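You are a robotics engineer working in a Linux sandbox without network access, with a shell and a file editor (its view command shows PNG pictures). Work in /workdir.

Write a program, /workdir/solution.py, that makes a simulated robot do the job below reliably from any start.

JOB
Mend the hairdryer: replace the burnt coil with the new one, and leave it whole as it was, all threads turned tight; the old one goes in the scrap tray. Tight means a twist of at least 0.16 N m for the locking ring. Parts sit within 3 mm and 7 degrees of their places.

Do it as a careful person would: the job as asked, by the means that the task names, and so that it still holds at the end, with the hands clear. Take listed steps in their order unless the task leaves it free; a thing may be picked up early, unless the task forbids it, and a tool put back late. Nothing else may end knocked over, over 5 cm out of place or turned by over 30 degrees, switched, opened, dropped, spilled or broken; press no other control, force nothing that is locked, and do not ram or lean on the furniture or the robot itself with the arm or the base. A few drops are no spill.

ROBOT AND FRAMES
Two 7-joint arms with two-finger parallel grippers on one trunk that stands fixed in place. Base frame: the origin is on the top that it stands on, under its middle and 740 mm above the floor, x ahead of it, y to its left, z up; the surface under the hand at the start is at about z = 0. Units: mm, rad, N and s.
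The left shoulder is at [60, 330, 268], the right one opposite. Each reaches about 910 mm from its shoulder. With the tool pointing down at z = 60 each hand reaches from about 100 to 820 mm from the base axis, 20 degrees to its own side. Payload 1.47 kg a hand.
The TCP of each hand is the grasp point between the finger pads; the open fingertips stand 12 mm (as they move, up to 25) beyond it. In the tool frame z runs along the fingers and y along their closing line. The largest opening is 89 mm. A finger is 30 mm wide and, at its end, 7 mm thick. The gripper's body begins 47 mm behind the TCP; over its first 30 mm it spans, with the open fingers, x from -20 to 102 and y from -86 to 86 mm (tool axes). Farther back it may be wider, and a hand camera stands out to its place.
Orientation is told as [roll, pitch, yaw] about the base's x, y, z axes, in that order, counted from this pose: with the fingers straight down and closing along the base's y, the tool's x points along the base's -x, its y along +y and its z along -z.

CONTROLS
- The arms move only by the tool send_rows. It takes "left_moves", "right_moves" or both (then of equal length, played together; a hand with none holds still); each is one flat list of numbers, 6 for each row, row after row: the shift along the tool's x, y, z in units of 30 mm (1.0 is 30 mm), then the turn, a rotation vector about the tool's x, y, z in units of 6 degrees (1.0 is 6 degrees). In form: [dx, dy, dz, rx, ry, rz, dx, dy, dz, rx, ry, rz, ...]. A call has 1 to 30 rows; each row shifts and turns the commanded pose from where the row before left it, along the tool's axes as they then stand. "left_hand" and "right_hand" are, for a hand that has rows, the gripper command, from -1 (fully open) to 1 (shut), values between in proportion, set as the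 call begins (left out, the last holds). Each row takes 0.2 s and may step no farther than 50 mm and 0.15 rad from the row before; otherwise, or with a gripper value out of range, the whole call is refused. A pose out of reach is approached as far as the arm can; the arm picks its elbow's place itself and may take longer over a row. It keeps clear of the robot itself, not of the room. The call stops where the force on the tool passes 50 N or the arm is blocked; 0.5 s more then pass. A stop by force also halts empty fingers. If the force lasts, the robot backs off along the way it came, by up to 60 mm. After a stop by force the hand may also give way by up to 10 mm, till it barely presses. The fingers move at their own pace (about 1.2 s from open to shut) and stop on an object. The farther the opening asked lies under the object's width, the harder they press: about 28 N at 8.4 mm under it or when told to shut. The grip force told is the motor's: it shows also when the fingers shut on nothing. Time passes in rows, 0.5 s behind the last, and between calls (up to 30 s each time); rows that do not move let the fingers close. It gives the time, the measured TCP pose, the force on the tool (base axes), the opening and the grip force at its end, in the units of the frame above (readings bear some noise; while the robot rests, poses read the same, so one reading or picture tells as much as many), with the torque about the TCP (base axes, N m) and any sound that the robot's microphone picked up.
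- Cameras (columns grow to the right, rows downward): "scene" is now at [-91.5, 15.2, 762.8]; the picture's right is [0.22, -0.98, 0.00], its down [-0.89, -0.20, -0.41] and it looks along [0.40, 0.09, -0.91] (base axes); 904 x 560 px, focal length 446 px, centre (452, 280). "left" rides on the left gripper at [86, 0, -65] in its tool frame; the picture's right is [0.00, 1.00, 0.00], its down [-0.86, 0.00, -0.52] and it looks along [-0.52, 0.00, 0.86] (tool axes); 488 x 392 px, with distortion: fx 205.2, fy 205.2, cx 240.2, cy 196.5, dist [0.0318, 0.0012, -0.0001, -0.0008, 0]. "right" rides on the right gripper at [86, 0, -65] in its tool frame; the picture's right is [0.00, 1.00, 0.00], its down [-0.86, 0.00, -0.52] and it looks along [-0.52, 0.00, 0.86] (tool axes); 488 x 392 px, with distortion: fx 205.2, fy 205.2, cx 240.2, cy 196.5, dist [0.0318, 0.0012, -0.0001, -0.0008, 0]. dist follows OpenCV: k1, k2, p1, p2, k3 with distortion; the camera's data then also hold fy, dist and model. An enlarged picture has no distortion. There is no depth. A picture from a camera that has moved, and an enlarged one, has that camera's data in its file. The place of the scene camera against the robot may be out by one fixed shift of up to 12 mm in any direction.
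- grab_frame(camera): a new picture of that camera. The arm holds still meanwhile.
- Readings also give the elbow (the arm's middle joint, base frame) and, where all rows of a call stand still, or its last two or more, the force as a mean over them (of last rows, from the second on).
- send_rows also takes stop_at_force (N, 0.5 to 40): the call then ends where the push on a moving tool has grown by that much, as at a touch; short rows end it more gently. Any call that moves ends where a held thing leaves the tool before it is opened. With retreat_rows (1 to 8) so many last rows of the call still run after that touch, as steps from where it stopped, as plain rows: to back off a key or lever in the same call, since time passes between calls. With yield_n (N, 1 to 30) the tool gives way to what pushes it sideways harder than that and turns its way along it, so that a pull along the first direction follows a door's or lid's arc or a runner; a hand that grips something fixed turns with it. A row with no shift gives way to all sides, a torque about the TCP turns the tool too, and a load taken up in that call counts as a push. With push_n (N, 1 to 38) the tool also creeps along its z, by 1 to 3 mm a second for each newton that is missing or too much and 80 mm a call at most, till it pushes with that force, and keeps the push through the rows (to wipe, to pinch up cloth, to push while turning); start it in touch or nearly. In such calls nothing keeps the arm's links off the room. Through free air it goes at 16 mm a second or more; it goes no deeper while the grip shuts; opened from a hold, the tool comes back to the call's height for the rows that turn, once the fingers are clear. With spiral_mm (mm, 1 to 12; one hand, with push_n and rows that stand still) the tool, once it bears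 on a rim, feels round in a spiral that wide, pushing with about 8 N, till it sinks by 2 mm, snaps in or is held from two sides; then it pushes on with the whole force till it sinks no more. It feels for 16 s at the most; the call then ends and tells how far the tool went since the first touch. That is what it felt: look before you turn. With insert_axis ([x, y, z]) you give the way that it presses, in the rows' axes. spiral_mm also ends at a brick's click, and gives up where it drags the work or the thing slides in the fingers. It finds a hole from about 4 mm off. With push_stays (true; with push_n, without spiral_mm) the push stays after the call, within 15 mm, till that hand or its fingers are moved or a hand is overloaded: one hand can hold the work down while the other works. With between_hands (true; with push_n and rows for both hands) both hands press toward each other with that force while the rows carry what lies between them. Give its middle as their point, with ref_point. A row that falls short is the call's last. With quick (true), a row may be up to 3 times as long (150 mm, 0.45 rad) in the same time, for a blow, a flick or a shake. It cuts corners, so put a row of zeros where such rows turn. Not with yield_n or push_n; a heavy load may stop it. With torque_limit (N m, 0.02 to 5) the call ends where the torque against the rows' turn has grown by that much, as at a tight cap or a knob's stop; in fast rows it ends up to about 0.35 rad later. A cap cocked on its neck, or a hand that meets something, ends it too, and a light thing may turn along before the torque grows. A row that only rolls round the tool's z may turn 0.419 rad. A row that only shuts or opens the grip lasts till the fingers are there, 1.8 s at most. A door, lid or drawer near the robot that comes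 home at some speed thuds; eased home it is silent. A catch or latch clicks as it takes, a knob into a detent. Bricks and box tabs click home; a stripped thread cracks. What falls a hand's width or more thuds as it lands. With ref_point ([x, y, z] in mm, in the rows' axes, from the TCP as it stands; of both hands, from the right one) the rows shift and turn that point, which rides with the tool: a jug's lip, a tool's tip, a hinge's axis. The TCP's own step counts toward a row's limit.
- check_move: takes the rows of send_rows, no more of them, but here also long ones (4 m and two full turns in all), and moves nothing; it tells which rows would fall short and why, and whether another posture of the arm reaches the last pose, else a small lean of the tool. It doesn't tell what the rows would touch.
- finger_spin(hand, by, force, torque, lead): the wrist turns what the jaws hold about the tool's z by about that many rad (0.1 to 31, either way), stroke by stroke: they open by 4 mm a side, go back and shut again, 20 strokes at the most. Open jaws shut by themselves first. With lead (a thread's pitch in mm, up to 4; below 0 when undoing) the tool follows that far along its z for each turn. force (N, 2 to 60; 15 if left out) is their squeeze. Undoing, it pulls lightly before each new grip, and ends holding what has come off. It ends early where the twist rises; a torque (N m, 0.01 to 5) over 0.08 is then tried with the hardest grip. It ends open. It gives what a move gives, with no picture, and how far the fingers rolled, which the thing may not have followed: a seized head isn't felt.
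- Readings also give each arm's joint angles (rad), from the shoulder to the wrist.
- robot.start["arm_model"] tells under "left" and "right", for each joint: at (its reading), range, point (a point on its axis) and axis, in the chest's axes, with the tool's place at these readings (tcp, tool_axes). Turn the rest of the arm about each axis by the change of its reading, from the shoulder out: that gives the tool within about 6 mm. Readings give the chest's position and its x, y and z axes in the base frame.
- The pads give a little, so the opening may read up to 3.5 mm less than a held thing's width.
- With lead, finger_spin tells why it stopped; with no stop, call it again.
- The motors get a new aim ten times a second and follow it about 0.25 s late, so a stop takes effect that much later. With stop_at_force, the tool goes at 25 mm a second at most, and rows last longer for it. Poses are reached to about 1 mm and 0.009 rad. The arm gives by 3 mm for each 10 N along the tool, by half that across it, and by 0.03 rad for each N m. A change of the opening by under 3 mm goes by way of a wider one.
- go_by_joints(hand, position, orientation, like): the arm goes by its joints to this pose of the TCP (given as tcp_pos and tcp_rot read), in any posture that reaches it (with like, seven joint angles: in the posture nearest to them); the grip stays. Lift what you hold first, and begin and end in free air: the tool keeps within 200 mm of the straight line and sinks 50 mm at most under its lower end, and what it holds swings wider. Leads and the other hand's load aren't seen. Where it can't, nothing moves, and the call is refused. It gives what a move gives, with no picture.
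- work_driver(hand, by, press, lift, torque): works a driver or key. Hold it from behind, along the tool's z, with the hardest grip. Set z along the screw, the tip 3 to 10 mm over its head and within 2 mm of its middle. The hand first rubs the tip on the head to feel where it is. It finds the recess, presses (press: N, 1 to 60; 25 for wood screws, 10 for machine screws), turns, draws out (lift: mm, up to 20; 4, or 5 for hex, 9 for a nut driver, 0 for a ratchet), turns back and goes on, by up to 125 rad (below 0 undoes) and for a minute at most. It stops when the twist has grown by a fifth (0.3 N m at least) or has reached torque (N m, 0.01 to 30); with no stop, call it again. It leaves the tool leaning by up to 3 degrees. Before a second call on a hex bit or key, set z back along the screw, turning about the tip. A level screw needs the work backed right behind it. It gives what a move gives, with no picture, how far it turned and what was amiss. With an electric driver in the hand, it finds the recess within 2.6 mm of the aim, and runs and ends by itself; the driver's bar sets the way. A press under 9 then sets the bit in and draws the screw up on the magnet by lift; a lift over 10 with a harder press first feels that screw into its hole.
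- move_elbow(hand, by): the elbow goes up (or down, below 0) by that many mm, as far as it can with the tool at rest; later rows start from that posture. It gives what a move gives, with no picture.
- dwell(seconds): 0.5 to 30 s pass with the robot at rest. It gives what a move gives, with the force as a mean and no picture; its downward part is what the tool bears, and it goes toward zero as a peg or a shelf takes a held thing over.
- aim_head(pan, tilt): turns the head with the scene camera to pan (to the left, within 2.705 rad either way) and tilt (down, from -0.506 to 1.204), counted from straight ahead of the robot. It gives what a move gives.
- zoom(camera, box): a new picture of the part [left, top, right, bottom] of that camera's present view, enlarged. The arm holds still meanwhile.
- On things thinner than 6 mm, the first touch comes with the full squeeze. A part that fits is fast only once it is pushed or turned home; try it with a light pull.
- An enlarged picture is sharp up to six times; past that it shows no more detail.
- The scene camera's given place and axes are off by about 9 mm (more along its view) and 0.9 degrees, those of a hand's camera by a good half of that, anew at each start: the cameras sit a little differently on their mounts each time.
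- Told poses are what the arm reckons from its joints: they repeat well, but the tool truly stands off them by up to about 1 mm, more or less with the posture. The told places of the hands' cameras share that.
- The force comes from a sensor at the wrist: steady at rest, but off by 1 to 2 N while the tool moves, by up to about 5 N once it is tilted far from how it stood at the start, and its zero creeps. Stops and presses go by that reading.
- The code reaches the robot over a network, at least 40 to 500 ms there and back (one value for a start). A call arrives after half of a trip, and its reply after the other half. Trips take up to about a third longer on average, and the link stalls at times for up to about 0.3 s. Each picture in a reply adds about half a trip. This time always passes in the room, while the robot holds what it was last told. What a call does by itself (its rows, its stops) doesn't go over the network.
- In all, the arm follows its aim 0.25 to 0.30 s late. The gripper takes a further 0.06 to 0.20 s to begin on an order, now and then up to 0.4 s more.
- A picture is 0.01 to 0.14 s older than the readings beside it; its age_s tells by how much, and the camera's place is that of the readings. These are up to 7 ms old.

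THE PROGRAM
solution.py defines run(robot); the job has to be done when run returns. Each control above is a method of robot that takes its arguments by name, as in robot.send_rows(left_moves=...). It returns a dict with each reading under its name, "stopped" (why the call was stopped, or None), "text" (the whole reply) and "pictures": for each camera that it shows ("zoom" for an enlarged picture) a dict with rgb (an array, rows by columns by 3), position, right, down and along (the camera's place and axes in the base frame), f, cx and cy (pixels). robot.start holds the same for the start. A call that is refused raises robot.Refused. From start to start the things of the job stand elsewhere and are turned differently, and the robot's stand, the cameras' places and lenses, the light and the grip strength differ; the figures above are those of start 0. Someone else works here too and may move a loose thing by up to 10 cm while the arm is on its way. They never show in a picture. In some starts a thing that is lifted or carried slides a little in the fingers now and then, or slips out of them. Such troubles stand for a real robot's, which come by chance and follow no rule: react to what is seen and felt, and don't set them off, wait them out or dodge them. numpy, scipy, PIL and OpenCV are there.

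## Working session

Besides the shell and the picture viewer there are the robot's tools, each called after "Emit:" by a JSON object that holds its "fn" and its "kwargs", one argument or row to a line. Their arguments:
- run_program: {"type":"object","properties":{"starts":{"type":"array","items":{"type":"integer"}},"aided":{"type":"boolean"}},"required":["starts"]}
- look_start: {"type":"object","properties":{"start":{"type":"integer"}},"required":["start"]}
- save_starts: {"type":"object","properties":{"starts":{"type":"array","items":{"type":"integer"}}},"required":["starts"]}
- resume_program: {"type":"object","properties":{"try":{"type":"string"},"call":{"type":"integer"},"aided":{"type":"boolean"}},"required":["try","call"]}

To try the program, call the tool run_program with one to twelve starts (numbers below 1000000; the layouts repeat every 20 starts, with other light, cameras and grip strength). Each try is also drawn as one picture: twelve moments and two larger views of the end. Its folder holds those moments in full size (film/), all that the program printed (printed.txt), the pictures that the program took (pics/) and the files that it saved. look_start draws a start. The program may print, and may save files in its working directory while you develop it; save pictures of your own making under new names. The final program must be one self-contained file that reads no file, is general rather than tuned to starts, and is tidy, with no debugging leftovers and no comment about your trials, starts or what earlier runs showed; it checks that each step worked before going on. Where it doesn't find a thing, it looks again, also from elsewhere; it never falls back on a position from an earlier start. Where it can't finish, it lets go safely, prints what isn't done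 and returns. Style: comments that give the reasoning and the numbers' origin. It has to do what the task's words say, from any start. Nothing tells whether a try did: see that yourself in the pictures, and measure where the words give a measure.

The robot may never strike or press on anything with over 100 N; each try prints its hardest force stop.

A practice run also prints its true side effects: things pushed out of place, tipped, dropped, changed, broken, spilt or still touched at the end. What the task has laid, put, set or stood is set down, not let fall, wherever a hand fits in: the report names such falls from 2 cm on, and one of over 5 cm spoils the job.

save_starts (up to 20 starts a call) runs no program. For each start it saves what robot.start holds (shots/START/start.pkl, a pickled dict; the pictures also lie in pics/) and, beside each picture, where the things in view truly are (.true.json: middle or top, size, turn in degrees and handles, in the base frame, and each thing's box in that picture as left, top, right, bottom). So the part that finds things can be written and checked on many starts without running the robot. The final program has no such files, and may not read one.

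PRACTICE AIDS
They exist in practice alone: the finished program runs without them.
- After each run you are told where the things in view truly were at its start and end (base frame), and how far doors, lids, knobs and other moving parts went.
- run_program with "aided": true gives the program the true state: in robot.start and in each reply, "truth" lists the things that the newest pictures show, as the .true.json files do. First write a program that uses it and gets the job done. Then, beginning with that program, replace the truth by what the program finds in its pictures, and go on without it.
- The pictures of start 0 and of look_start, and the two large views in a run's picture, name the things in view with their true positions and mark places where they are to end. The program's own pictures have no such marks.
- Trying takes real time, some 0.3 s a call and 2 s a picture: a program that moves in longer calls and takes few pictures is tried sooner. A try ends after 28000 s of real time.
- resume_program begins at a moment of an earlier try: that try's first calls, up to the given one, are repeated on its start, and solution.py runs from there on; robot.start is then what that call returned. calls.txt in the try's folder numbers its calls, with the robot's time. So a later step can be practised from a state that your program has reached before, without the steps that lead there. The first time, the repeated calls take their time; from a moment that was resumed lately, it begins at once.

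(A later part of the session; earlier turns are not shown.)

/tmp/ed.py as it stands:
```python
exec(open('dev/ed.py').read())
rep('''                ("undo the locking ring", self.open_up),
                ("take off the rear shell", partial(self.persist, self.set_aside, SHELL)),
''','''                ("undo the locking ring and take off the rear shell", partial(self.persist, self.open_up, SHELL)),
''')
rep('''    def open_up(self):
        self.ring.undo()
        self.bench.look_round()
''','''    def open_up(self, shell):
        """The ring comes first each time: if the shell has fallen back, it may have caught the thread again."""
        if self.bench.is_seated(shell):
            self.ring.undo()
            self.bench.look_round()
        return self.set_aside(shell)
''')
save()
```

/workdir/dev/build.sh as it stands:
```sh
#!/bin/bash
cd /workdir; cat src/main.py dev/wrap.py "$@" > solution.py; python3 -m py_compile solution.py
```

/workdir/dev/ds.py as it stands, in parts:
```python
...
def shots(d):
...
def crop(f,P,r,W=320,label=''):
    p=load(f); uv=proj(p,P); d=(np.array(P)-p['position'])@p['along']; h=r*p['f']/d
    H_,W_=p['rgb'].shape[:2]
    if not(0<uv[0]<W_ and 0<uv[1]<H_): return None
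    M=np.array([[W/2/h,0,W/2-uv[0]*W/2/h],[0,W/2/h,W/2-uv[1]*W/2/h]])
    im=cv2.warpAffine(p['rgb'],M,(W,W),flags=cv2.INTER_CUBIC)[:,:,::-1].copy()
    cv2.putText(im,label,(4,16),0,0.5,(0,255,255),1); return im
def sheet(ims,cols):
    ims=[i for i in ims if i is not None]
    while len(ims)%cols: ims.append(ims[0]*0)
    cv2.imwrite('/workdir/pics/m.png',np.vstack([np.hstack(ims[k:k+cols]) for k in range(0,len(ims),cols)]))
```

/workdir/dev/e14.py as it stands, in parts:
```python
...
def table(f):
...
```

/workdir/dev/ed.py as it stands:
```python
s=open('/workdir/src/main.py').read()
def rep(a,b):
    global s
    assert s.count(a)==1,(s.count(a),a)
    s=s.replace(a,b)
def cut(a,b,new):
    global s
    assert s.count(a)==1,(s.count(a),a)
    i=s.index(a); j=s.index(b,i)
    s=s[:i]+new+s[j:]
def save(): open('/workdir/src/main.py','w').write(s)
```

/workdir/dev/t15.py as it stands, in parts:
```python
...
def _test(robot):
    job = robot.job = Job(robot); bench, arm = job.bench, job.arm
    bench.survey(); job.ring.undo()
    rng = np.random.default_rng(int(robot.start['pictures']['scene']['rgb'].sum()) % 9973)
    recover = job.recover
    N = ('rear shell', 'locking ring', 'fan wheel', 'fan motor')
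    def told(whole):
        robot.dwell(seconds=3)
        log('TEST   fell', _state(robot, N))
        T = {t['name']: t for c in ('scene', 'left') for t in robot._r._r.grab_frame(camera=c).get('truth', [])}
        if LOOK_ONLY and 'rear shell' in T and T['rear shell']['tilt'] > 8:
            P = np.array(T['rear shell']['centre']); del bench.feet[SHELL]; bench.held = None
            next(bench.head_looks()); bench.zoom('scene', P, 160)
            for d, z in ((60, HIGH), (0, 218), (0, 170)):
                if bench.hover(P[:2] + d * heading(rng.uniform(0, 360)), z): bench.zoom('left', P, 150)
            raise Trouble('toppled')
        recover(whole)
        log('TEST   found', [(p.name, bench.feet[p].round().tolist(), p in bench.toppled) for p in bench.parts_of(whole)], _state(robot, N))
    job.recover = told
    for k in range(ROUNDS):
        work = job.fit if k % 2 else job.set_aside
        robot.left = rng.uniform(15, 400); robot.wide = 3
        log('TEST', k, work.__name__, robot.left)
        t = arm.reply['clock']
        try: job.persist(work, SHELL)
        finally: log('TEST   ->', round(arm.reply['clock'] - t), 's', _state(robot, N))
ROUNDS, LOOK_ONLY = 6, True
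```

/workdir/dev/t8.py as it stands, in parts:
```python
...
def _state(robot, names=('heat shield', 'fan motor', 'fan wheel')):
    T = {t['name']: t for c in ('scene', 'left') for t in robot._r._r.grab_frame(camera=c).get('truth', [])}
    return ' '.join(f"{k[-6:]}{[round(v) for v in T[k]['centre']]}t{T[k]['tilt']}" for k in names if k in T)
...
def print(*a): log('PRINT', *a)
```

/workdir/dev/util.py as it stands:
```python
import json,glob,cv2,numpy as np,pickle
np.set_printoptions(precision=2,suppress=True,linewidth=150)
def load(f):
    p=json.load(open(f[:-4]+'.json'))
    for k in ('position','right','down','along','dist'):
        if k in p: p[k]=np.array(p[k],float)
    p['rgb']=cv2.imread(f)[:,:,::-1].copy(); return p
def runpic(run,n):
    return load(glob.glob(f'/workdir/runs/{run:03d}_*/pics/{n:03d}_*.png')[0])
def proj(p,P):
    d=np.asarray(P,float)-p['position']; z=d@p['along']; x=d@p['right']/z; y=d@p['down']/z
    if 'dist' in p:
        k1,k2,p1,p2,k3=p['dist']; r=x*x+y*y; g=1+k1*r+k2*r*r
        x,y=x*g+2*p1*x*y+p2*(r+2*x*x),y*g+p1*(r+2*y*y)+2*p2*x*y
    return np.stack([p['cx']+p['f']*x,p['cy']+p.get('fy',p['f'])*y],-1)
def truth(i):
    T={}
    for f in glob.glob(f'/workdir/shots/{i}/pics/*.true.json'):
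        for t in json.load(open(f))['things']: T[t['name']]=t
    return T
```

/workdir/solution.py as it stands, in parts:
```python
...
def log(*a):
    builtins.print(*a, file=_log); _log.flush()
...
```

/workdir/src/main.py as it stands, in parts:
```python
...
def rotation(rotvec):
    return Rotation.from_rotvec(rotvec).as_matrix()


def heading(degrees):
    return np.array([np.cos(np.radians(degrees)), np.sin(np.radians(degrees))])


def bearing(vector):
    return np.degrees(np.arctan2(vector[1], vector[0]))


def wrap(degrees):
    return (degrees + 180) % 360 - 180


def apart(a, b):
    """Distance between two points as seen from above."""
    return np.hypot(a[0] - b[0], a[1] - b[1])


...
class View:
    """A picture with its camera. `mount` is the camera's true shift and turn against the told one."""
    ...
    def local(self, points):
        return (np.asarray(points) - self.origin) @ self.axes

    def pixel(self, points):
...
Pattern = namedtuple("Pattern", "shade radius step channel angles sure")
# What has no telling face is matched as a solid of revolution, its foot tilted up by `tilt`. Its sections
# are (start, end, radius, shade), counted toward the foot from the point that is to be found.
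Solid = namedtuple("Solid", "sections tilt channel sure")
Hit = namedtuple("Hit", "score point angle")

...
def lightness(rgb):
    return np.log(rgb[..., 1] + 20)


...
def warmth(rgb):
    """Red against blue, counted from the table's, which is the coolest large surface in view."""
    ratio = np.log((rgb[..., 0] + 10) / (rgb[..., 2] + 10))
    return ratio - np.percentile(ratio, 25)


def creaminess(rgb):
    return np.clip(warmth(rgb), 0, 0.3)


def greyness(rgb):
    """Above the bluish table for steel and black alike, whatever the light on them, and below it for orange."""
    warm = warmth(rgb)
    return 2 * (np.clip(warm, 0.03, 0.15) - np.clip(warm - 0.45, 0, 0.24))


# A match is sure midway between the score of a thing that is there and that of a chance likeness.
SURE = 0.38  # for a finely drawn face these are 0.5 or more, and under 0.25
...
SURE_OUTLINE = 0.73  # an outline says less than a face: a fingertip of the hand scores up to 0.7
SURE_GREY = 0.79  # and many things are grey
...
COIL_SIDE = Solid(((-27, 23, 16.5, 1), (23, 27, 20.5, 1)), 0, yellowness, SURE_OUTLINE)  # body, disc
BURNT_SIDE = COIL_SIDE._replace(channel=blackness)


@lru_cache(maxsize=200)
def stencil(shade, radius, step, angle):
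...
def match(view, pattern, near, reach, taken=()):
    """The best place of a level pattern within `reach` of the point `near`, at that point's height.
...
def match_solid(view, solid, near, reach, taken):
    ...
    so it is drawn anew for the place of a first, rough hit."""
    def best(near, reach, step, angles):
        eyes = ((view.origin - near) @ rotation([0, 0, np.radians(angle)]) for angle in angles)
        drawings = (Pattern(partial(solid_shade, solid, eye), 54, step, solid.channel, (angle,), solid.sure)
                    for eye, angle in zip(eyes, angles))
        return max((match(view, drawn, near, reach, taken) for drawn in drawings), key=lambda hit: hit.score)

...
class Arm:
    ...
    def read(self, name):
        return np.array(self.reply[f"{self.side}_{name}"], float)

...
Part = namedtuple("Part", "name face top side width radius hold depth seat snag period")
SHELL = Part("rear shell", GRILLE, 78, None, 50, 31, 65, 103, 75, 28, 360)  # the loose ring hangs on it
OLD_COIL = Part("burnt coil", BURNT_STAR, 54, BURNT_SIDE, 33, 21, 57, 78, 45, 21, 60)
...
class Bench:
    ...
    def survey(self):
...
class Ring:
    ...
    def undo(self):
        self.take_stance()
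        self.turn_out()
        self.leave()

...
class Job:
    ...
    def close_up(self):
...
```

```bash
cd /workdir; grep "^TEST\|^PRINT" runs/062_*/log.txt | grep -v "TEST   gap\|slipped from\|TEST . \(fit\|set\)" | sed 's/runs.062_start//; s/.log.txt//' | awk '{if($0==p){c++}else{if(c)print "   (x"c+1")"; c=0; print}; p=$0}' | cut -c1-190 | head -150
```

```text
221:TEST drop rear shell at [349. 173. 248.] wide 3
221:TEST   fell  shell[350, 173, 114]t0 g ring[350, 173, 83]t0
221:TEST   found [('rear shell', [350.0, 174.0, 75.0], False)]  shell[350, 173, 114]t0 g ring[350, 173, 83]t0
221:PRINT Once more: the rear shell caught on its way up.
221:TEST   fell  shell[351, 174, 114]t0 g ring[350, 173, 83]t0
221:TEST   found [('rear shell', [350.0, 174.0, 75.0], False)]  shell[351, 174, 114]t0 g ring[350, 173, 83]t0
221:TEST   -> 74 s  shell[420, 271, 39]t0 g ring[420, 271, 9]t0  wheel[350, 173, 138]t0  motor[350, 173, 123]t0
221:TEST drop rear shell at [397. 230. 237.] wide 3
221:TEST   fell  shell[448, 284, 28]t95 g ring[428, 262, 30]t91  wheel[350, 173, 138]t0  motor[350, 173, 123]t0
221:TEST   -> 35 s  shell[448, 284, 28]t95 g ring[428, 262, 30]t91  wheel[350, 173, 138]t0  motor[350, 173, 123]t0
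222:TEST drop rear shell at [421. 244. 194.] wide 3
222:TEST   fell  shell[421, 244, 114]t0 g ring[421, 244, 83]t0
222:TEST   found [('rear shell', [421.0, 244.0, 75.0], False)]  shell[421, 244, 114]t0 g ring[421, 244, 83]t0
222:PRINT Once more: the rear shell caught on its way up.
222:TEST   fell  shell[421, 244, 114]t0 g ring[421, 244, 83]t0
222:TEST   found [('rear shell', [421.0, 244.0, 75.0], False)]  shell[421, 244, 114]t0 g ring[421, 244, 83]t0
222:PRINT Once more: the rear shell caught on its way up.
222:TEST   fell  shell[421, 244, 114]t0 g ring[421, 244, 83]t0
222:TEST   found [('rear shell', [421.0, 244.0, 75.0], False)]  shell[421, 244, 114]t0 g ring[421, 244, 83]t0
222:TEST   -> 119 s  shell[471, 353, 39]t0 g ring[471, 353, 9]t0  wheel[421, 244, 138]t0  motor[421, 244, 123]t0
222:TEST drop rear shell at [461. 323. 167.] wide 3
222:TEST   fell  shell[461, 326, 39]t0 g ring[461, 326, 9]t0  wheel[421, 244, 138]t0  motor[421, 244, 123]t0
222:TEST   found [('rear shell', [461.0, 326.0, 0.0], False)]  shell[461, 326, 39]t0 g ring[461, 326, 9]t0  wheel[421, 244, 138]t0  motor[421, 244, 123]t0
222:TEST   -> 74 s  shell[421, 244, 114]t0 g ring[421, 244, 83]t0  wheel[421, 244, 138]t0  motor[421, 244, 123]t0
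222:PRINT Once more: the rear shell caught on its way up.
222:TEST   fell  shell[421, 244, 114]t0 g ring[421, 244, 83]t0
222:TEST   found [('rear shell', [421.0, 244.0, 75.0], False)]  shell[421, 244, 114]t0 g ring[421, 244, 83]t0
222:PRINT Once more: the rear shell caught on its way up.
222:TEST   fell  shell[421, 244, 114]t0 g ring[421, 244, 83]t0
222:TEST   found [('rear shell', [421.0, 244.0, 75.0], False)]  shell[421, 244, 114]t0 g ring[421, 244, 83]t0
222:PRINT Once more: the rear shell caught on its way up.
222:TEST   fell  shell[421, 244, 114]t0 g ring[421, 244, 83]t0
222:TEST   found [('rear shell', [421.0, 244.0, 75.0], False)]  shell[421, 244, 114]t0 g ring[421, 244, 83]t0
222:PRINT Once more: the rear shell caught on its way up.
222:TEST   fell  shell[421, 244, 114]t0 g ring[421, 244, 83]t0
222:TEST   found [('rear shell', [421.0, 244.0, 75.0], False)]  shell[421, 244, 114]t0 g ring[421, 244, 83]t0
222:PRINT Once more: the rear shell caught on its way up.
222:TEST   fell  shell[421, 244, 114]t0 g ring[421, 244, 83]t0
222:TEST   found [('rear shell', [422.0, 244.0, 75.0], False)]  shell[421, 244, 114]t0 g ring[421, 244, 83]t0
222:TEST   -> 178 s  shell[471, 353, 39]t0 g ring[472, 353, 9]t0  wheel[421, 244, 138]t0  motor[422, 244, 123]t0
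222:TEST drop rear shell at [460. 319. 217.] wide 3
222:TEST   fell  shell[460, 319, 39]t0 g ring[460, 319, 9]t0  wheel[421, 244, 138]t0  motor[422, 244, 123]t0
222:TEST   found [('rear shell', [460.0, 319.0, 0.0], False)]  shell[460, 319, 39]t0 g ring[460, 319, 9]t0  wheel[421, 244, 138]t0  motor[422, 244, 123]t0
222:TEST   -> 75 s  shell[420, 243, 114]t0 g ring[421, 244, 83]t0  wheel[421, 244, 137]t0  motor[421, 244, 123]t0
222:PRINT Once more: the rear shell caught on its way up.
222:TEST   fell  shell[421, 244, 114]t0 g ring[421, 244, 83]t0
222:TEST   found [('rear shell', [421.0, 244.0, 75.0], False)]  shell[421, 244, 114]t0 g ring[421, 244, 83]t0
222:PRINT Once more: the rear shell caught on its way up.
222:TEST   fell  shell[421, 244, 114]t0 g ring[421, 244, 83]t0
222:TEST   found [('rear shell', [421.0, 244.0, 75.0], False)]  shell[421, 244, 114]t0 g ring[421, 244, 83]t0
222:PRINT Once more: the rear shell caught on its way up.
222:TEST   fell  shell[421, 244, 114]t0 g ring[421, 244, 83]t0
222:TEST   found [('rear shell', [421.0, 244.0, 75.0], False)]  shell[421, 244, 114]t0 g ring[421, 244, 83]t0
222:PRINT Once more: the rear shell caught on its way up.
222:TEST   fell  shell[422, 244, 114]t0 g ring[421, 244, 83]t0
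222:TEST   found [('rear shell', [422.0, 244.0, 75.0], False)]  shell[422, 244, 114]t0 g ring[421, 244, 83]t0
222:TEST   -> 148 s  shell[471, 353, 39]t0 g ring[471, 353, 9]t0  wheel[421, 244, 137]t0  motor[421, 244, 123]t0
222:TEST drop rear shell at [421. 244. 251.] wide 3
222:TEST   fell  shell[424, 244, 114]t0 g ring[424, 244, 83]t1  wheel[423, 244, 138]t0  motor[423, 244, 123]t0
222:TEST   found [('rear shell', [424.0, 244.0, 75.0], False)]  shell[424, 244, 114]t0 g ring[424, 244, 83]t1
222:TEST   -> 34 s  shell[424, 244, 114]t0 g ring[424, 244, 83]t1
223:TEST drop rear shell at [456. 306.  94.] wide 3
223:TEST   -> 173 s  shell[309, -59, 39]t0 g ring[309, -59, 9]t0  wheel[385, 209, 138]t0  motor[385, 209, 123]t0
224:TEST drop rear shell at [393. 225. 247.] wide 3
224:TEST   fell  shell[457, 271, 29]t96 g ring[443, 257, 30]t90  wheel[350, 173, 138]t0  motor[350, 173, 123]t0
224:TEST   -> 34 s  shell[457, 271, 29]t96 g ring[443, 257, 30]t90  wheel[350, 173, 138]t0  motor[350, 173, 123]t0
226:TEST drop rear shell at [420. 244. 184.] wide 3
226:TEST   fell  shell[421, 244, 114]t0 g ring[421, 244, 83]t0
226:TEST   found [('rear shell', [420.0, 244.0, 75.0], False)]  shell[421, 244, 114]t0 g ring[421, 244, 83]t0
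226:PRINT Once more: the rear shell caught on its way up.
226:TEST   fell  shell[421, 244, 114]t0 g ring[421, 244, 83]t0
226:TEST   found [('rear shell', [420.0, 244.0, 75.0], False)]  shell[421, 244, 114]t0 g ring[421, 244, 83]t0
226:PRINT Once more: the rear shell caught on its way up.
226:TEST   fell  shell[421, 244, 114]t0 g ring[421, 244, 83]t0
226:TEST   found [('rear shell', [421.0, 244.0, 75.0], False)]  shell[421, 244, 114]t0 g ring[421, 244, 83]t0
226:TEST   -> 84 s  shell[471, 353, 39]t0 g ring[472, 353, 9]t0  wheel[421, 243, 138]t0  motor[421, 244, 123]t0
226:TEST drop rear shell at [471. 353. 117.] wide 3
226:TEST   fell  shell[472, 351, 39]t0 g ring[473, 352, 9]t0  wheel[421, 243, 138]t0  motor[421, 244, 123]t0
226:TEST   found [('rear shell', [473.0, 352.0, 0.0], False)]  shell[472, 351, 39]t0 g ring[473, 352, 9]t0  wheel[421, 243, 138]t0  motor[421, 244, 123]t0
226:TEST   -> 53 s  shell[421, 244, 114]t0 g ring[421, 244, 83]t0  wheel[421, 243, 138]t0  motor[421, 244, 123]t0
226:PRINT Once more: the rear shell caught on its way up.
226:TEST   fell  shell[421, 244, 114]t0 g ring[421, 244, 83]t0
226:TEST   found [('rear shell', [421.0, 244.0, 75.0], False)]  shell[421, 244, 114]t0 g ring[421, 244, 83]t0
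226:PRINT Once more: the rear shell caught on its way up.
226:TEST   fell  shell[421, 244, 114]t0 g ring[421, 244, 83]t0
226:TEST   found [('rear shell', [420.0, 244.0, 75.0], False)]  shell[421, 244, 114]t0 g ring[421, 244, 83]t0
226:TEST   -> 63 s  shell[472, 353, 39]t0 g ring[472, 354, 9]t0  wheel[421, 244, 138]t0  motor[422, 244, 123]t0
226:TEST drop rear shell at [421. 244. 168.] wide 3
226:TEST   fell  shell[420, 244, 114]t0 g ring[421, 244, 83]t0  wheel[421, 244, 138]t0  motor[421, 244, 123]t0
226:TEST   found [('rear shell', [420.0, 244.0, 75.0], False)]  shell[420, 244, 114]t0 g ring[421, 244, 83]t0
226:TEST   -> 88 s  shell[420, 244, 114]t0 g ring[421, 244, 83]t0
226:PRINT Once more: the rear shell caught on its way up.
226:TEST   fell  shell[421, 244, 114]t0 g ring[421, 244, 83]t0
226:TEST   found [('rear shell', [421.0, 244.0, 75.0], False)]  shell[421, 244, 114]t0 g ring[421, 244, 83]t0
226:PRINT Once more: the rear shell caught on its way up.
226:TEST   fell  shell[421, 244, 114]t0 g ring[421, 244, 83]t0
226:TEST   found [('rear shell', [420.0, 244.0, 75.0], False)]  shell[421, 244, 114]t0 g ring[421, 244, 83]t0
226:PRINT Once more: the rear shell caught on its way up.
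226:TEST   fell  shell[420, 244, 114]t0 g ring[421, 244, 83]t0
226:TEST   found [('rear shell', [420.0, 244.0, 75.0], False)]  shell[420, 244, 114]t0 g ring[421, 244, 83]t0
226:PRINT Once more: the rear shell caught on its way up.
226:TEST   fell  shell[421, 244, 114]t0 g ring[421, 244, 83]t0
226:TEST   found [('rear shell', [421.0, 244.0, 75.0], False)]  shell[421, 244, 114]t0 g ring[421, 244, 83]t0
226:PRINT Once more: the rear shell caught on its way up.
226:TEST   fell  shell[421, 244, 114]t0 g ring[421, 244, 83]t0
226:TEST   found [('rear shell', [421.0, 244.0, 75.0], False)]  shell[421, 244, 114]t0 g ring[421, 244, 83]t0
226:PRINT Once more: the rear shell caught on its way up.
226:TEST   fell  shell[421, 244, 114]t0 g ring[421, 244, 83]t0
226:TEST   found [('rear shell', [421.0, 245.0, 75.0], False)]  shell[421, 244, 114]t0 g ring[421, 244, 83]t0
226:PRINT Once more: the rear shell caught on its way up.
226:TEST   fell  shell[421, 244, 114]t0 g ring[421, 244, 83]t0
226:TEST   found [('rear shell', [421.0, 244.0, 75.0], False)]  shell[421, 244, 114]t0 g ring[421, 244, 83]t0
226:PRINT Once more: the rear shell caught on its way up.
226:TEST   fell  shell[421, 244, 114]t0 g ring[421, 244, 83]t0
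226:TEST   found [('rear shell', [421.0, 244.0, 75.0], False)]  shell[421, 244, 114]t0 g ring[421, 244, 83]t0
226:PRINT Once more: the rear shell caught on its way up.
226:TEST   fell  shell[421, 244, 114]t0 g ring[421, 244, 83]t0
226:TEST   found [('rear shell', [421.0, 244.0, 75.0], False)]  shell[421, 244, 114]t0 g ring[421, 244, 83]t0
226:PRINT Once more: the rear shell caught on its way up.
226:TEST   fell  shell[421, 244, 114]t0 g ring[421, 244, 83]t0
226:TEST   found [('rear shell', [421.0, 244.0, 75.0], False)]  shell[421, 244, 114]t0 g ring[421, 244, 83]t0
226:PRINT Once more: the rear shell caught on its way up.
226:TEST   fell  shell[421, 244, 114]t0 g ring[421, 244, 83]t0
226:TEST   found [('rear shell', [421.0, 244.0, 75.0], False)]  shell[421, 244, 114]t0 g ring[421, 244, 83]t0
226:PRINT Once more: the rear shell caught on its way up.
226:TEST   fell  shell[421, 244, 114]t0 g ring[421, 244, 83]t0
226:TEST   found [('rear shell', [421.0, 244.0, 75.0], False)]  shell[421, 244, 114]t0 g ring[421, 244, 83]t0
226:TEST   -> 234 s  shell[421, 244, 114]t0 g ring[421, 244, 83]t0
229:TEST drop rear shell at [382. 212. 257.] wide 3
229:TEST   fell  shell[414, 244, 28]t94 g ring[390, 217, 30]t90  wheel[350, 173, 138]t0  motor[350, 173, 123]t0
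229:TEST   -> 34 s  shell[414, 244, 28]t94 g ring[390, 217, 30]t90  wheel[350, 173, 138]t0  motor[350, 173, 123]t0
230:TEST drop rear shell at [324. 256. 177.] wide 3
230:TEST   fell  shell[367, 328, 27]t95 g ring[344, 302, 31]t93  wheel[279, 173, 138]t0  motor[279, 173, 123]t0
230:TEST   -> 44 s  shell[367, 328, 27]t95 g ring[344, 302, 31]t93  wheel[279, 173, 138]t0  motor[279, 173, 123]t0
231:TEST drop rear shell at [397. 337. 127.] wide 3
231:TEST   fell  shell[397, 340, 39]t0 g ring[397, 341, 9]t0  wheel[350, 244, 138]t0  motor[350, 244, 123]t0
231:TEST   found [('rear shell', [397.0, 340.0, 0.0], False)]  shell[397, 340, 39]t0 g ring[397, 341, 9]t0  wheel[350, 244, 138]t0  motor[350, 244, 123]t0
231:TEST   -> 37 s  shell[397, 340, 39]t0 g ring[397, 341, 9]t0  wheel[350, 244, 138]t0  motor[350, 244, 123]t0
231:TEST drop rear shell at [350. 244. 192.] wide 3
231:TEST   fell  shell[350, 244, 114]t0 g ring[350, 244, 83]t0  wheel[350, 244, 138]t0  motor[350, 244, 123]t0
231:TEST   found [('rear shell', [351.0, 243.0, 75.0], False)]  shell[350, 244, 114]t0 g ring[350, 244, 83]t0
231:TEST   -> 36 s  shell[350, 244, 114]t0 g ring[350, 244, 83]t0
231:PRINT Once more: the rear shell caught on its way up.
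231:TEST   fell  shell[351, 244, 114]t0 g ring[350, 244, 83]t0
231:TEST   found [('rear shell', [351.0, 244.0, 75.0], False)]  shell[351, 244, 114]t0 g ring[350, 244, 83]t0
231:TEST   -> 56 s  shell[401, 352, 39]t0 g ring[402, 352, 9]t0  wheel[350, 244, 138]t0  motor[350, 244, 123]t0
231:TEST drop rear shell at [350. 244. 180.] wide 3
231:TEST   fell  shell[350, 244, 114]t0 g ring[350, 244, 83]t0  wheel[350, 244, 138]t0  motor[350, 244, 123]t0
231:TEST   found [('rear shell', [351.0, 244.0, 75.0], False)]  shell[350, 244, 114]t0 g ring[350, 244, 83]t0
231:TEST   -> 36 s  shell[350, 244, 114]t0 g ring[350, 244, 83]t0
```

```bash
cd /workdir; cp src/main.py dev/main_v62.py; cat > /tmp/e.py <<'EOF'
exec(open('/workdir/dev/ed.py').read())
rep('''# What has no telling face is matched as a solid of revolution, its foot tilted up by `tilt`. Its sections
# are (start, end, radius, shade), counted toward the foot from the point that is to be found.
Solid = namedtuple("Solid", "sections tilt channel sure")
''','''# A part on its side is matched as a solid of revolution, its foot tilted up by `tilt`. The point to be found
# lies on its axis at `height`. From there count, toward the foot, its sections (start, end, radius, shade)
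# and the places where it can be gripped across.
Solid = namedtuple("Solid", "sections tilt channel sure height waists", defaults=(19.5, (-11, -18)))
''')
rep('''BURNT_SIDE = COIL_SIDE._replace(channel=blackness)
''','''BURNT_SIDE = COIL_SIDE._replace(channel=blackness)
# As the shell tumbles, the dark ring slides along to the grille's end. The fingers keep 24 mm off it.
SHELL_SIDE = Solid(((-39, -21, 31, -1), (-21, 39, 25, 1)), -5, lightness, SURE_OUTLINE, 28.5, (7, 12))
''')
rep('''    def best(near, reach, step, angles):
        eyes = ((view.origin - near) @ rotation([0, 0, np.radians(angle)]) for angle in angles)
        drawings = (Pattern(partial(solid_shade, solid, eye), 54, step, solid.channel, (angle,), solid.sure)
''','''    size = max(54, solid.sections[-1][1] + 27)

    def best(near, reach, step, angles):
        eyes = ((view.origin - near) @ rotation([0, 0, np.radians(angle)]) for angle in angles)
        drawings = (Pattern(partial(solid_shade, solid, eye), size, step, solid.channel, (angle,), solid.sure)
''')
save()
EOF
python3 /tmp/e.py; cat > dev/e15.py <<'EOF'
exec(open('dev/ds.py').read()); exec(open('src/main.py').read())
ims=[]
def paleness(rgb):
    l=lightness(rgb); return np.clip(l-np.median(l),-0.3,0.3)
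def signed(rgb):
    l=lightness(rgb); return np.clip(warmth(rgb),0.03,0.15)*np.clip((l-np.median(l)+0.15)*8,-1,1)
def mix(rgb):
    l=lightness(rgb); return (np.clip(warmth(rgb),0.05,0.15)-0.05)*np.clip((l-np.median(l)+0.15)*8,-1,1)
for d in ('062_start221','062_start224','062_start229','062_start230','043_start64'):
    for s in shots(d):
        t=s['truth'].get('rear shell'); r=s['truth'].get('locking ring')
        if not(t and r and t[2]>60 and s['f']): continue
        v=View(load(s['f']),np.zeros(6)); P=t[0]; uv=v.pixel(P); m=60*v.focal[0]/v.local(P)[2]
        if not((uv>m).all() and (uv<v.size-m).all()): continue
        foot=bearing(P-r[0]); out=[]
        for ch in (lightness,paleness,mix):
            h=match(v,SHELL_SIDE._replace(channel=ch),np.r_[P[:2]+20,28.5],60)
            e=h.point[:2]-P[:2]
            out.append(f'{h.score:.2f} al {e@heading(foot):5.1f} ac {e@heading(foot+90):5.1f} ang {wrap(h.angle-foot):4.0f}')
        print(d,s['n'],s['cam'][0],'ring',round(apart(P,r[0])),' | '.join(out))
        ims.append(crop(s['f'],P,75,200,f"{d[-3:]} {s['n']}"))
sheet(ims,7)
EOF
python3 dev/e15.py
```

```text
062_start221 167 s ring 30 0.82 al -16.8 ac  -5.9 ang    0 | 0.84 al -16.5 ac  -6.2 ang    0 | 0.75 al -16.0 ac  -5.9 ang    0
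062_start221 170 l ring 30 0.79 al   0.6 ac  -1.0 ang    9 | 0.84 al   0.5 ac  -2.6 ang    3 | 0.86 al   0.7 ac  -3.2 ang    0
062_start221 173 l ring 30 0.80 al   0.0 ac  -2.2 ang    3 | 0.87 al  -0.4 ac  -1.9 ang    3 | 0.88 al  -0.3 ac  -3.1 ang    0
062_start221 176 l ring 30 0.80 al   0.3 ac  -0.8 ang    9 | 0.86 al   0.2 ac  -1.7 ang    6 | 0.87 al   0.3 ac  -3.2 ang    0
062_start224 105 s ring 20 0.73 al   5.0 ac  -6.9 ang   -3 | 0.78 al   4.7 ac  -7.3 ang   -3 | 0.68 al   4.8 ac  -7.1 ang   -3
062_start224 108 l ring 20 0.77 al  15.2 ac  -9.4 ang   81 | 0.78 al  16.4 ac -12.1 ang   87 | 0.79 al  12.8 ac  -2.9 ang   -3
062_start224 111 l ring 20 0.78 al  16.7 ac -10.9 ang   75 | 0.79 al  19.8 ac -14.5 ang   84 | 0.81 al  13.1 ac  -3.0 ang   -3
062_start224 114 l ring 20 0.77 al  13.1 ac  -0.5 ang    6 | 0.80 al  13.6 ac  -0.4 ang    3 | 0.81 al  12.8 ac  -2.4 ang   -3
062_start229 105 s ring 36 0.76 al -20.1 ac   5.5 ang   -0 | 0.82 al -18.9 ac   4.4 ang    3 | 0.76 al -18.7 ac   5.1 ang    3
062_start229 108 l ring 36 0.78 al  -8.2 ac  -3.7 ang    9 | 0.85 al  -9.6 ac  -3.9 ang   -0 | 0.86 al -10.0 ac  -4.7 ang   -0
062_start229 111 l ring 36 0.74 al  14.3 ac -15.3 ang   87 | 0.84 al -10.0 ac  -2.0 ang    3 | 0.86 al -10.1 ac  -3.0 ang   -0
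062_start229 114 l ring 36 0.75 al  14.5 ac -15.9 ang   87 | 0.80 al  14.5 ac -16.6 ang   87 | 0.86 al  -9.9 ac  -2.1 ang   -0
062_start230 127 s ring 35 0.89 al -18.5 ac -11.4 ang   -1 | 0.89 al -18.1 ac -11.3 ang   -1 | 0.88 al -17.8 ac -11.4 ang   -1
062_start230 130 l ring 35 0.86 al   0.5 ac  -2.5 ang   -1 | 0.89 al   0.3 ac  -2.2 ang   -1 | 0.88 al  -0.8 ac  -2.5 ang   -1
062_start230 133 l ring 35 0.81 al   0.2 ac  -1.2 ang    8 | 0.86 al  -0.2 ac  -2.1 ang    2 | 0.87 al  -0.7 ac  -3.0 ang   -1
062_start230 136 l ring 35 0.82 al   0.2 ac  -1.2 ang    8 | 0.87 al   0.3 ac  -1.5 ang    5 | 0.87 al  -0.5 ac  -2.8 ang   -1
043_start64 511 l ring 28 0.80 al  -9.3 ac  -0.8 ang    8 | 0.85 al  -8.6 ac  -1.3 ang    5 | 0.87 al  -8.7 ac  -2.4 ang   -1
043_start64 521 s ring 28 0.80 al  -1.6 ac   5.2 ang   -4 | 0.85 al   0.5 ac   4.6 ang   -1 | 0.80 al   0.8 ac   5.1 ang   -1
043_start64 536 s ring 28 0.82 al   0.4 ac   6.7 ang   -4 | 0.85 al   2.1 ac   6.4 ang   -1 | 0.82 al   2.6 ac   6.6 ang   -1
043_start64 537 s ring 28 0.81 al  -0.8 ac   6.8 ang   -7 | 0.85 al   1.3 ac   6.1 ang   -4 | 0.81 al   2.6 ac   6.6 ang   -1
043_start64 553 s ring 28 0.80 al  -4.7 ac   4.6 ang   -4 | 0.85 al  -2.2 ac   3.7 ang   -1 | 0.80 al  -2.1 ac   4.1 ang   -1
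043_start64 562 l ring 28 0.77 al  35.4 ac  21.5 ang  -19 | 0.72 al  35.8 ac  24.8 ang  -19 | 0.58 al  25.4 ac  43.9 ang    8
043_start64 565 l ring 28 0.76 al  -4.5 ac  -3.9 ang    2 | 0.78 al  -2.0 ac -16.3 ang   98 | 0.78 al  -4.6 ac  -4.1 ang   -1
043_start64 577 l ring 28 0.76 al -15.9 ac  -8.1 ang   32 | 0.80 al -12.9 ac   4.2 ang   17 | 0.77 al -10.8 ac   1.6 ang    5
```

View /workdir/pics/m.png

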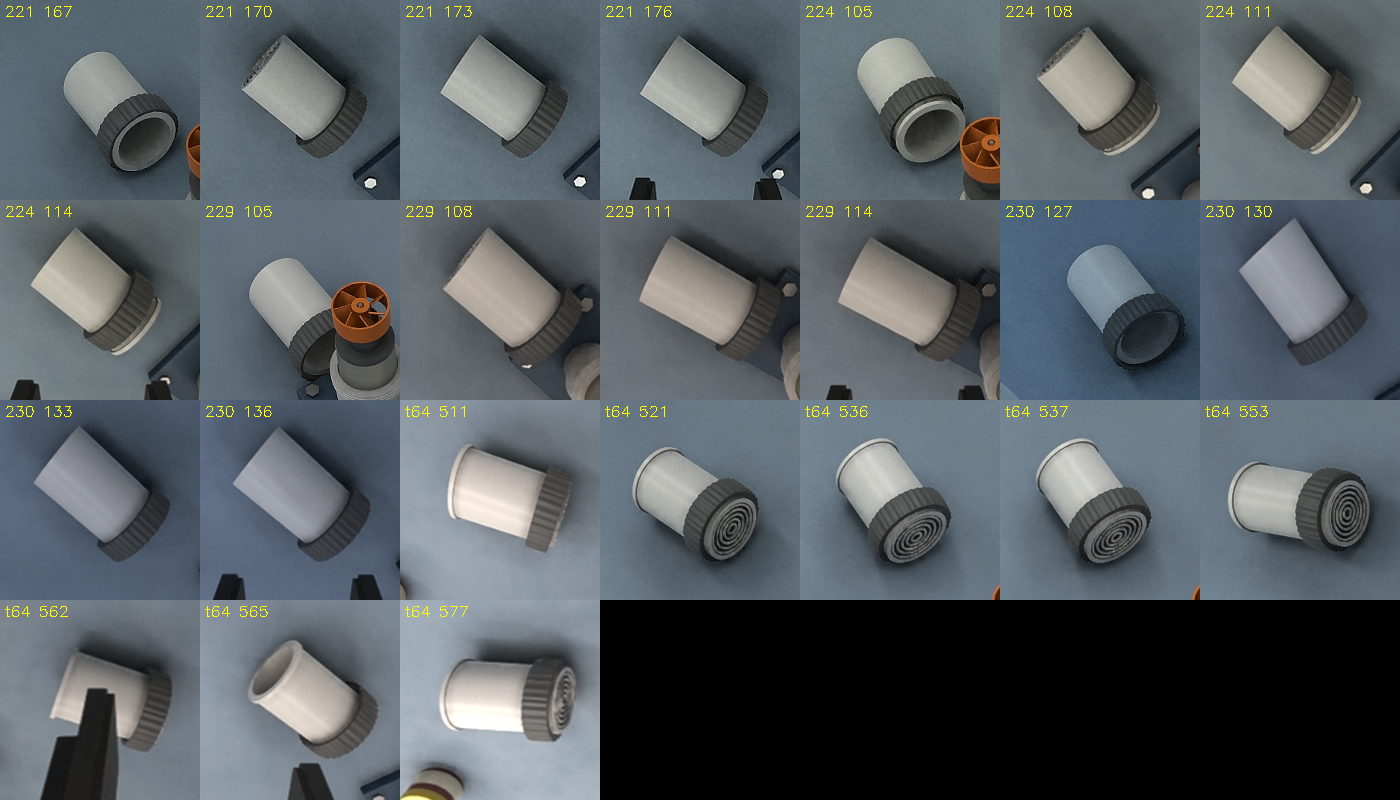

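```bash
cd /workdir; cp dev/main_v62.py src/main.py; cat > /tmp/e.py <<'EOF'
exec(open('/workdir/dev/ed.py').read())
rep('''    def best(near, reach, step, angles):
        eyes = ((view.origin - near) @ rotation([0, 0, np.radians(angle)]) for angle in angles)
        drawings = (Pattern(partial(solid_shade, solid, eye), 54, step, solid.channel, (angle,), solid.sure)
''','''    size = max(solid.sections[-1][1], 27) + 27  # leaves room for the slant and the table round it

    def best(near, reach, step, angles):
        eyes = ((view.origin - near) @ rotation([0, 0, np.radians(angle)]) for angle in angles)
        drawings = (Pattern(partial(solid_shade, solid, eye), size, step, solid.channel, (angle,), solid.sure)
''')
save()
EOF
python3 /tmp/e.py; cat > dev/e15.py <<'EOF'
exec(open('dev/ds.py').read()); exec(open('src/main.py').read())
def mix(rgb):
    l=lightness(rgb); return greyness(rgb)*np.clip((l-np.median(l)+0.15)*8,-1,1)
def mix2(rgb):
    l=lightness(rgb); return (creaminess(rgb)>0.1)*np.sign(l-np.median(l)+0.15)
V=[Solid(((-39,21,25,1),(21,39,31,1)),5,greyness,0.7),Solid(((-39,21,25,1),(21,39,31,1)),5,creaminess,0.7),Solid(((-39,21,25,1),(21,39,31,-1)),5,mix,0.7),Solid(((-39,21,25,1),(21,39,31,-1)),5,mix2,0.7)]
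for d in ('062_start221','062_start224','062_start229','062_start230','043_start64'):
    for s in shots(d):
        t=s['truth'].get('rear shell'); r=s['truth'].get('locking ring')
        if not(t and r and t[2]>60 and s['f']): continue
        v=View(load(s['f']),np.zeros(6)); P=t[0]; uv=v.pixel(P); m=60*v.focal[0]/v.local(P)[2]
        if not((uv>m).all() and (uv<v.size-m).all()): continue
        foot=bearing(r[0]-P); out=[]
        for S in V:
            h=match(v,S,np.r_[P[:2]+20,19.5],125)
            e=h.point[:2]-P[:2]
            out.append(f'{h.score:.2f} {e@heading(foot):4.0f} {e@heading(foot+90):4.0f} a{wrap(h.angle-foot):4.0f}')
        print(d[-3:],s['n'],s['cam'][0],round(apart(P,r[0])),' | '.join(out))
print('negatives: upright shell, dryer, jam pot, arm')
for d in ('062_start222','062_start231','062_start232'):
    k=0
    for s in shots(d):
        t=s['truth'].get('rear shell')
        if not(t and t[0][2]<45 and s['f'] and s['cam']=='left'): continue
        v=View(load(s['f']),np.zeros(6))
        if v.origin[2]<270: continue
        print(d[-3:],s['n'],' | '.join(f'{h.score:.2f} {apart(h.point,t[0]):4.0f}' for h in (match(v,S,np.r_[t[0][:2],19.5],125) for S in V))); k+=1
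        if k>2: break
EOF
python3 dev/e15.py
```

```text
221 167 s 30 0.92    7    9 a   0 | 0.89    7    9 a   0 | 0.81    9    9 a   0 | 0.77    9    9 a   0
221 170 l 30 0.91    2    1 a   0 | 0.89    2    1 a   0 | 0.92    4    1 a   0 | 0.92    4    1 a   0
221 173 l 30 0.90    1    1 a   0 | 0.89    1    1 a   0 | 0.92    3    1 a   0 | 0.94    3    0 a   0
221 176 l 30 0.89    1    1 a   0 | 0.88    1    0 a   0 | 0.93    3    0 a   0 | 0.93    3    0 a   0
224 105 s 20 0.86   -7   10 a  -3 | 0.78   -8    9 a  -6 | 0.75  -12   10 a  -3 | 0.71  -12   10 a  -3
224 108 l 20 0.83   -3    1 a  -3 | 0.86   -2    1 a  -3 | 0.84   -9    1 a   0 | 0.83   -9    1 a  -3
224 111 l 20 0.78   -6    1 a  -3 | 0.81   -5    1 a  -3 | 0.87  -10    1 a  -3 | 0.87  -10    1 a  -3
224 114 l 20 0.75   -3   -0 a  -6 | 0.78   -4   -1 a  -3 | 0.86  -10   -2 a  -3 | 0.87  -10   -2 a  -3
229 105 s 36 0.60   10   -8 a 162 | 0.63   53   20 a -27 | 0.73   15   -4 a  -3 | 0.78   14   -3 a  -0
229 108 l 36 0.75   13    4 a  -0 | 0.74    1    4 a  -0 | 0.90   14    4 a  -0 | 0.91   14    4 a  -0
229 111 l 36 0.70   -1    1 a  -0 | 0.74   -1    0 a  -0 | 0.90   13   -0 a  -0 | 0.90   13   -0 a  -0
229 114 l 36 0.71   13   -1 a  -6 | 0.74   -1   -1 a  -0 | 0.90   14   -2 a  -0 | 0.90   14   -3 a  -0
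230 127 s 35 0.91    7   13 a  -1 | 0.88    6   13 a  -1 | 0.94   11   13 a  -1 | 0.94   11   13 a  -1
230 130 l 35 0.80    4    3 a  -1 | 0.78   -5    3 a  -1 | 0.93    4    3 a  -1 | 0.93    4    3 a  -1
230 133 l 35 0.79    4    1 a  -1 | 0.76   -5    1 a  -1 | 0.91    4    0 a  -1 | 0.92    4    1 a   2
230 136 l 35 0.79    5    1 a  -1 | 0.75   -5    1 a   2 | 0.92    5   -0 a   2 | 0.92    5   -1 a   2
t64 511 l 28 0.89    7    1 a  -1 | 0.89    7    0 a   2 | 0.91    8    0 a   2 | 0.91    8    0 a   2
t64 521 s 28 0.92   -9   -1 a  -1 | 0.90   -9   -1 a  -1 | 0.86   -7   -1 a  -1 | 0.83   -7   -1 a  -1
t64 536 s 28 0.93  -11   -2 a  -1 | 0.90  -11   -2 a  -1 | 0.88   -8   -2 a  -1 | 0.85   -9   -2 a  -1
t64 537 s 28 0.93  -11   -2 a  -1 | 0.90  -11   -2 a  -1 | 0.87   -8   -2 a  -1 | 0.84   -9   -2 a  -1
t64 553 s 28 0.93   -7    0 a  -1 | 0.90   -7    0 a  -1 | 0.85   -5    0 a  -1 | 0.83   -5   -0 a  -1
t64 562 l 28 0.83    9   -4 a   2 | 0.80    9   -4 a   2 | 0.77  -41 -144 a -13 | 0.69  112   -9 a  20
t64 565 l 28 0.89   10    3 a  -1 | 0.89   10    2 a  -1 | 0.83   11    2 a   2 | 0.81   11    2 a   2
t64 577 l 28 0.89    2   -5 a   2 | 0.83    2   -5 a   2 | 0.84    6   -9 a   5 | 0.73   62  -86 a   5
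negatives: upright shell, dryer, jam pot, arm
222 167 0.67    9 | 0.65    9 | 0.54  168 | 0.47  170
222 187 0.65    9 | 0.64    9 | 0.55  112 | 0.59  131
222 193 0.65    8 | 0.63    8 | 0.55  112 | 0.59  130
231 112 0.67    1 | 0.65    1 | 0.54  125 | 0.56  129
231 118 0.66   11 | 0.65    1 | 0.70  179 | 0.48  131
231 178 0.66    2 | 0.66    2 | 0.67  162 | 0.47  179
```

```bash
cd /workdir; cat > /tmp/e.py <<'EOF'
exec(open('/workdir/dev/ed.py').read())
rep('''# A match is sure midway''','''def whiteness(rgb):
    """Like greyness, but of the other sign where the grey is darker than the table."""
    light = lightness(rgb)
    return greyness(rgb) * np.clip(8 * (light - np.median(light) + 0.15), -1, 1)


# A match is sure midway''')
rep('''BURNT_SIDE = COIL_SIDE._replace(channel=blackness)
''','''BURNT_SIDE = COIL_SIDE._replace(channel=blackness)
SHELL_SIDE = Solid(((-39, 21, 25, 1), (21, 39, 31, -1)), 5, whiteness, SURE_GREY)  # body, ring
''')
rep('GRILLE, 78, None, 50, 31, 65, 103, 75, 28, 360)  # the loose ring hangs on it','GRILLE, 78, SHELL_SIDE, 50, 31, 65, 103, 75, 28, 360)  # the loose ring hangs on it')
save()
s=open('/workdir/dev/t15.py').read()
s=s.replace("bench.survey(); job.ring.undo()","bench.survey()").replace("job.fit if k % 2 else job.set_aside","job.fit if k % 2 else job.open_up").replace("rng.uniform(15, 400)","rng.uniform(170, 280) if k % 2 else rng.uniform(135, 220)").replace("ROUNDS, LOOK_ONLY = 6, True","    job.close_up(); log('TEST done', _state(robot, N))\nROUNDS, LOOK_ONLY = 4, False")
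open('/workdir/dev/t15.py','w').write(s)
EOF
python3 /tmp/e.py; awk 'length>115{print FILENAME": "FNR": "length}' src/main.py; bash dev/build.sh dev/t8.py dev/t15.py; tail -12 solution.py
```

```text
        recover(whole)
        log('TEST   found', [(p.name, bench.feet[p].round().tolist(), p in bench.toppled) for p in bench.parts_of(whole)], _state(robot, N))
    job.recover = told
    for k in range(ROUNDS):
        work = job.fit if k % 2 else job.open_up
        robot.left = rng.uniform(170, 280) if k % 2 else rng.uniform(135, 220); robot.wide = 3
        log('TEST', k, work.__name__, robot.left)
        t = arm.reply['clock']
        try: job.persist(work, SHELL)
        finally: log('TEST   ->', round(arm.reply['clock'] - t), 's', _state(robot, N))
    job.close_up(); log('TEST done', _state(robot, N))
ROUNDS, LOOK_ONLY = 4, False
```

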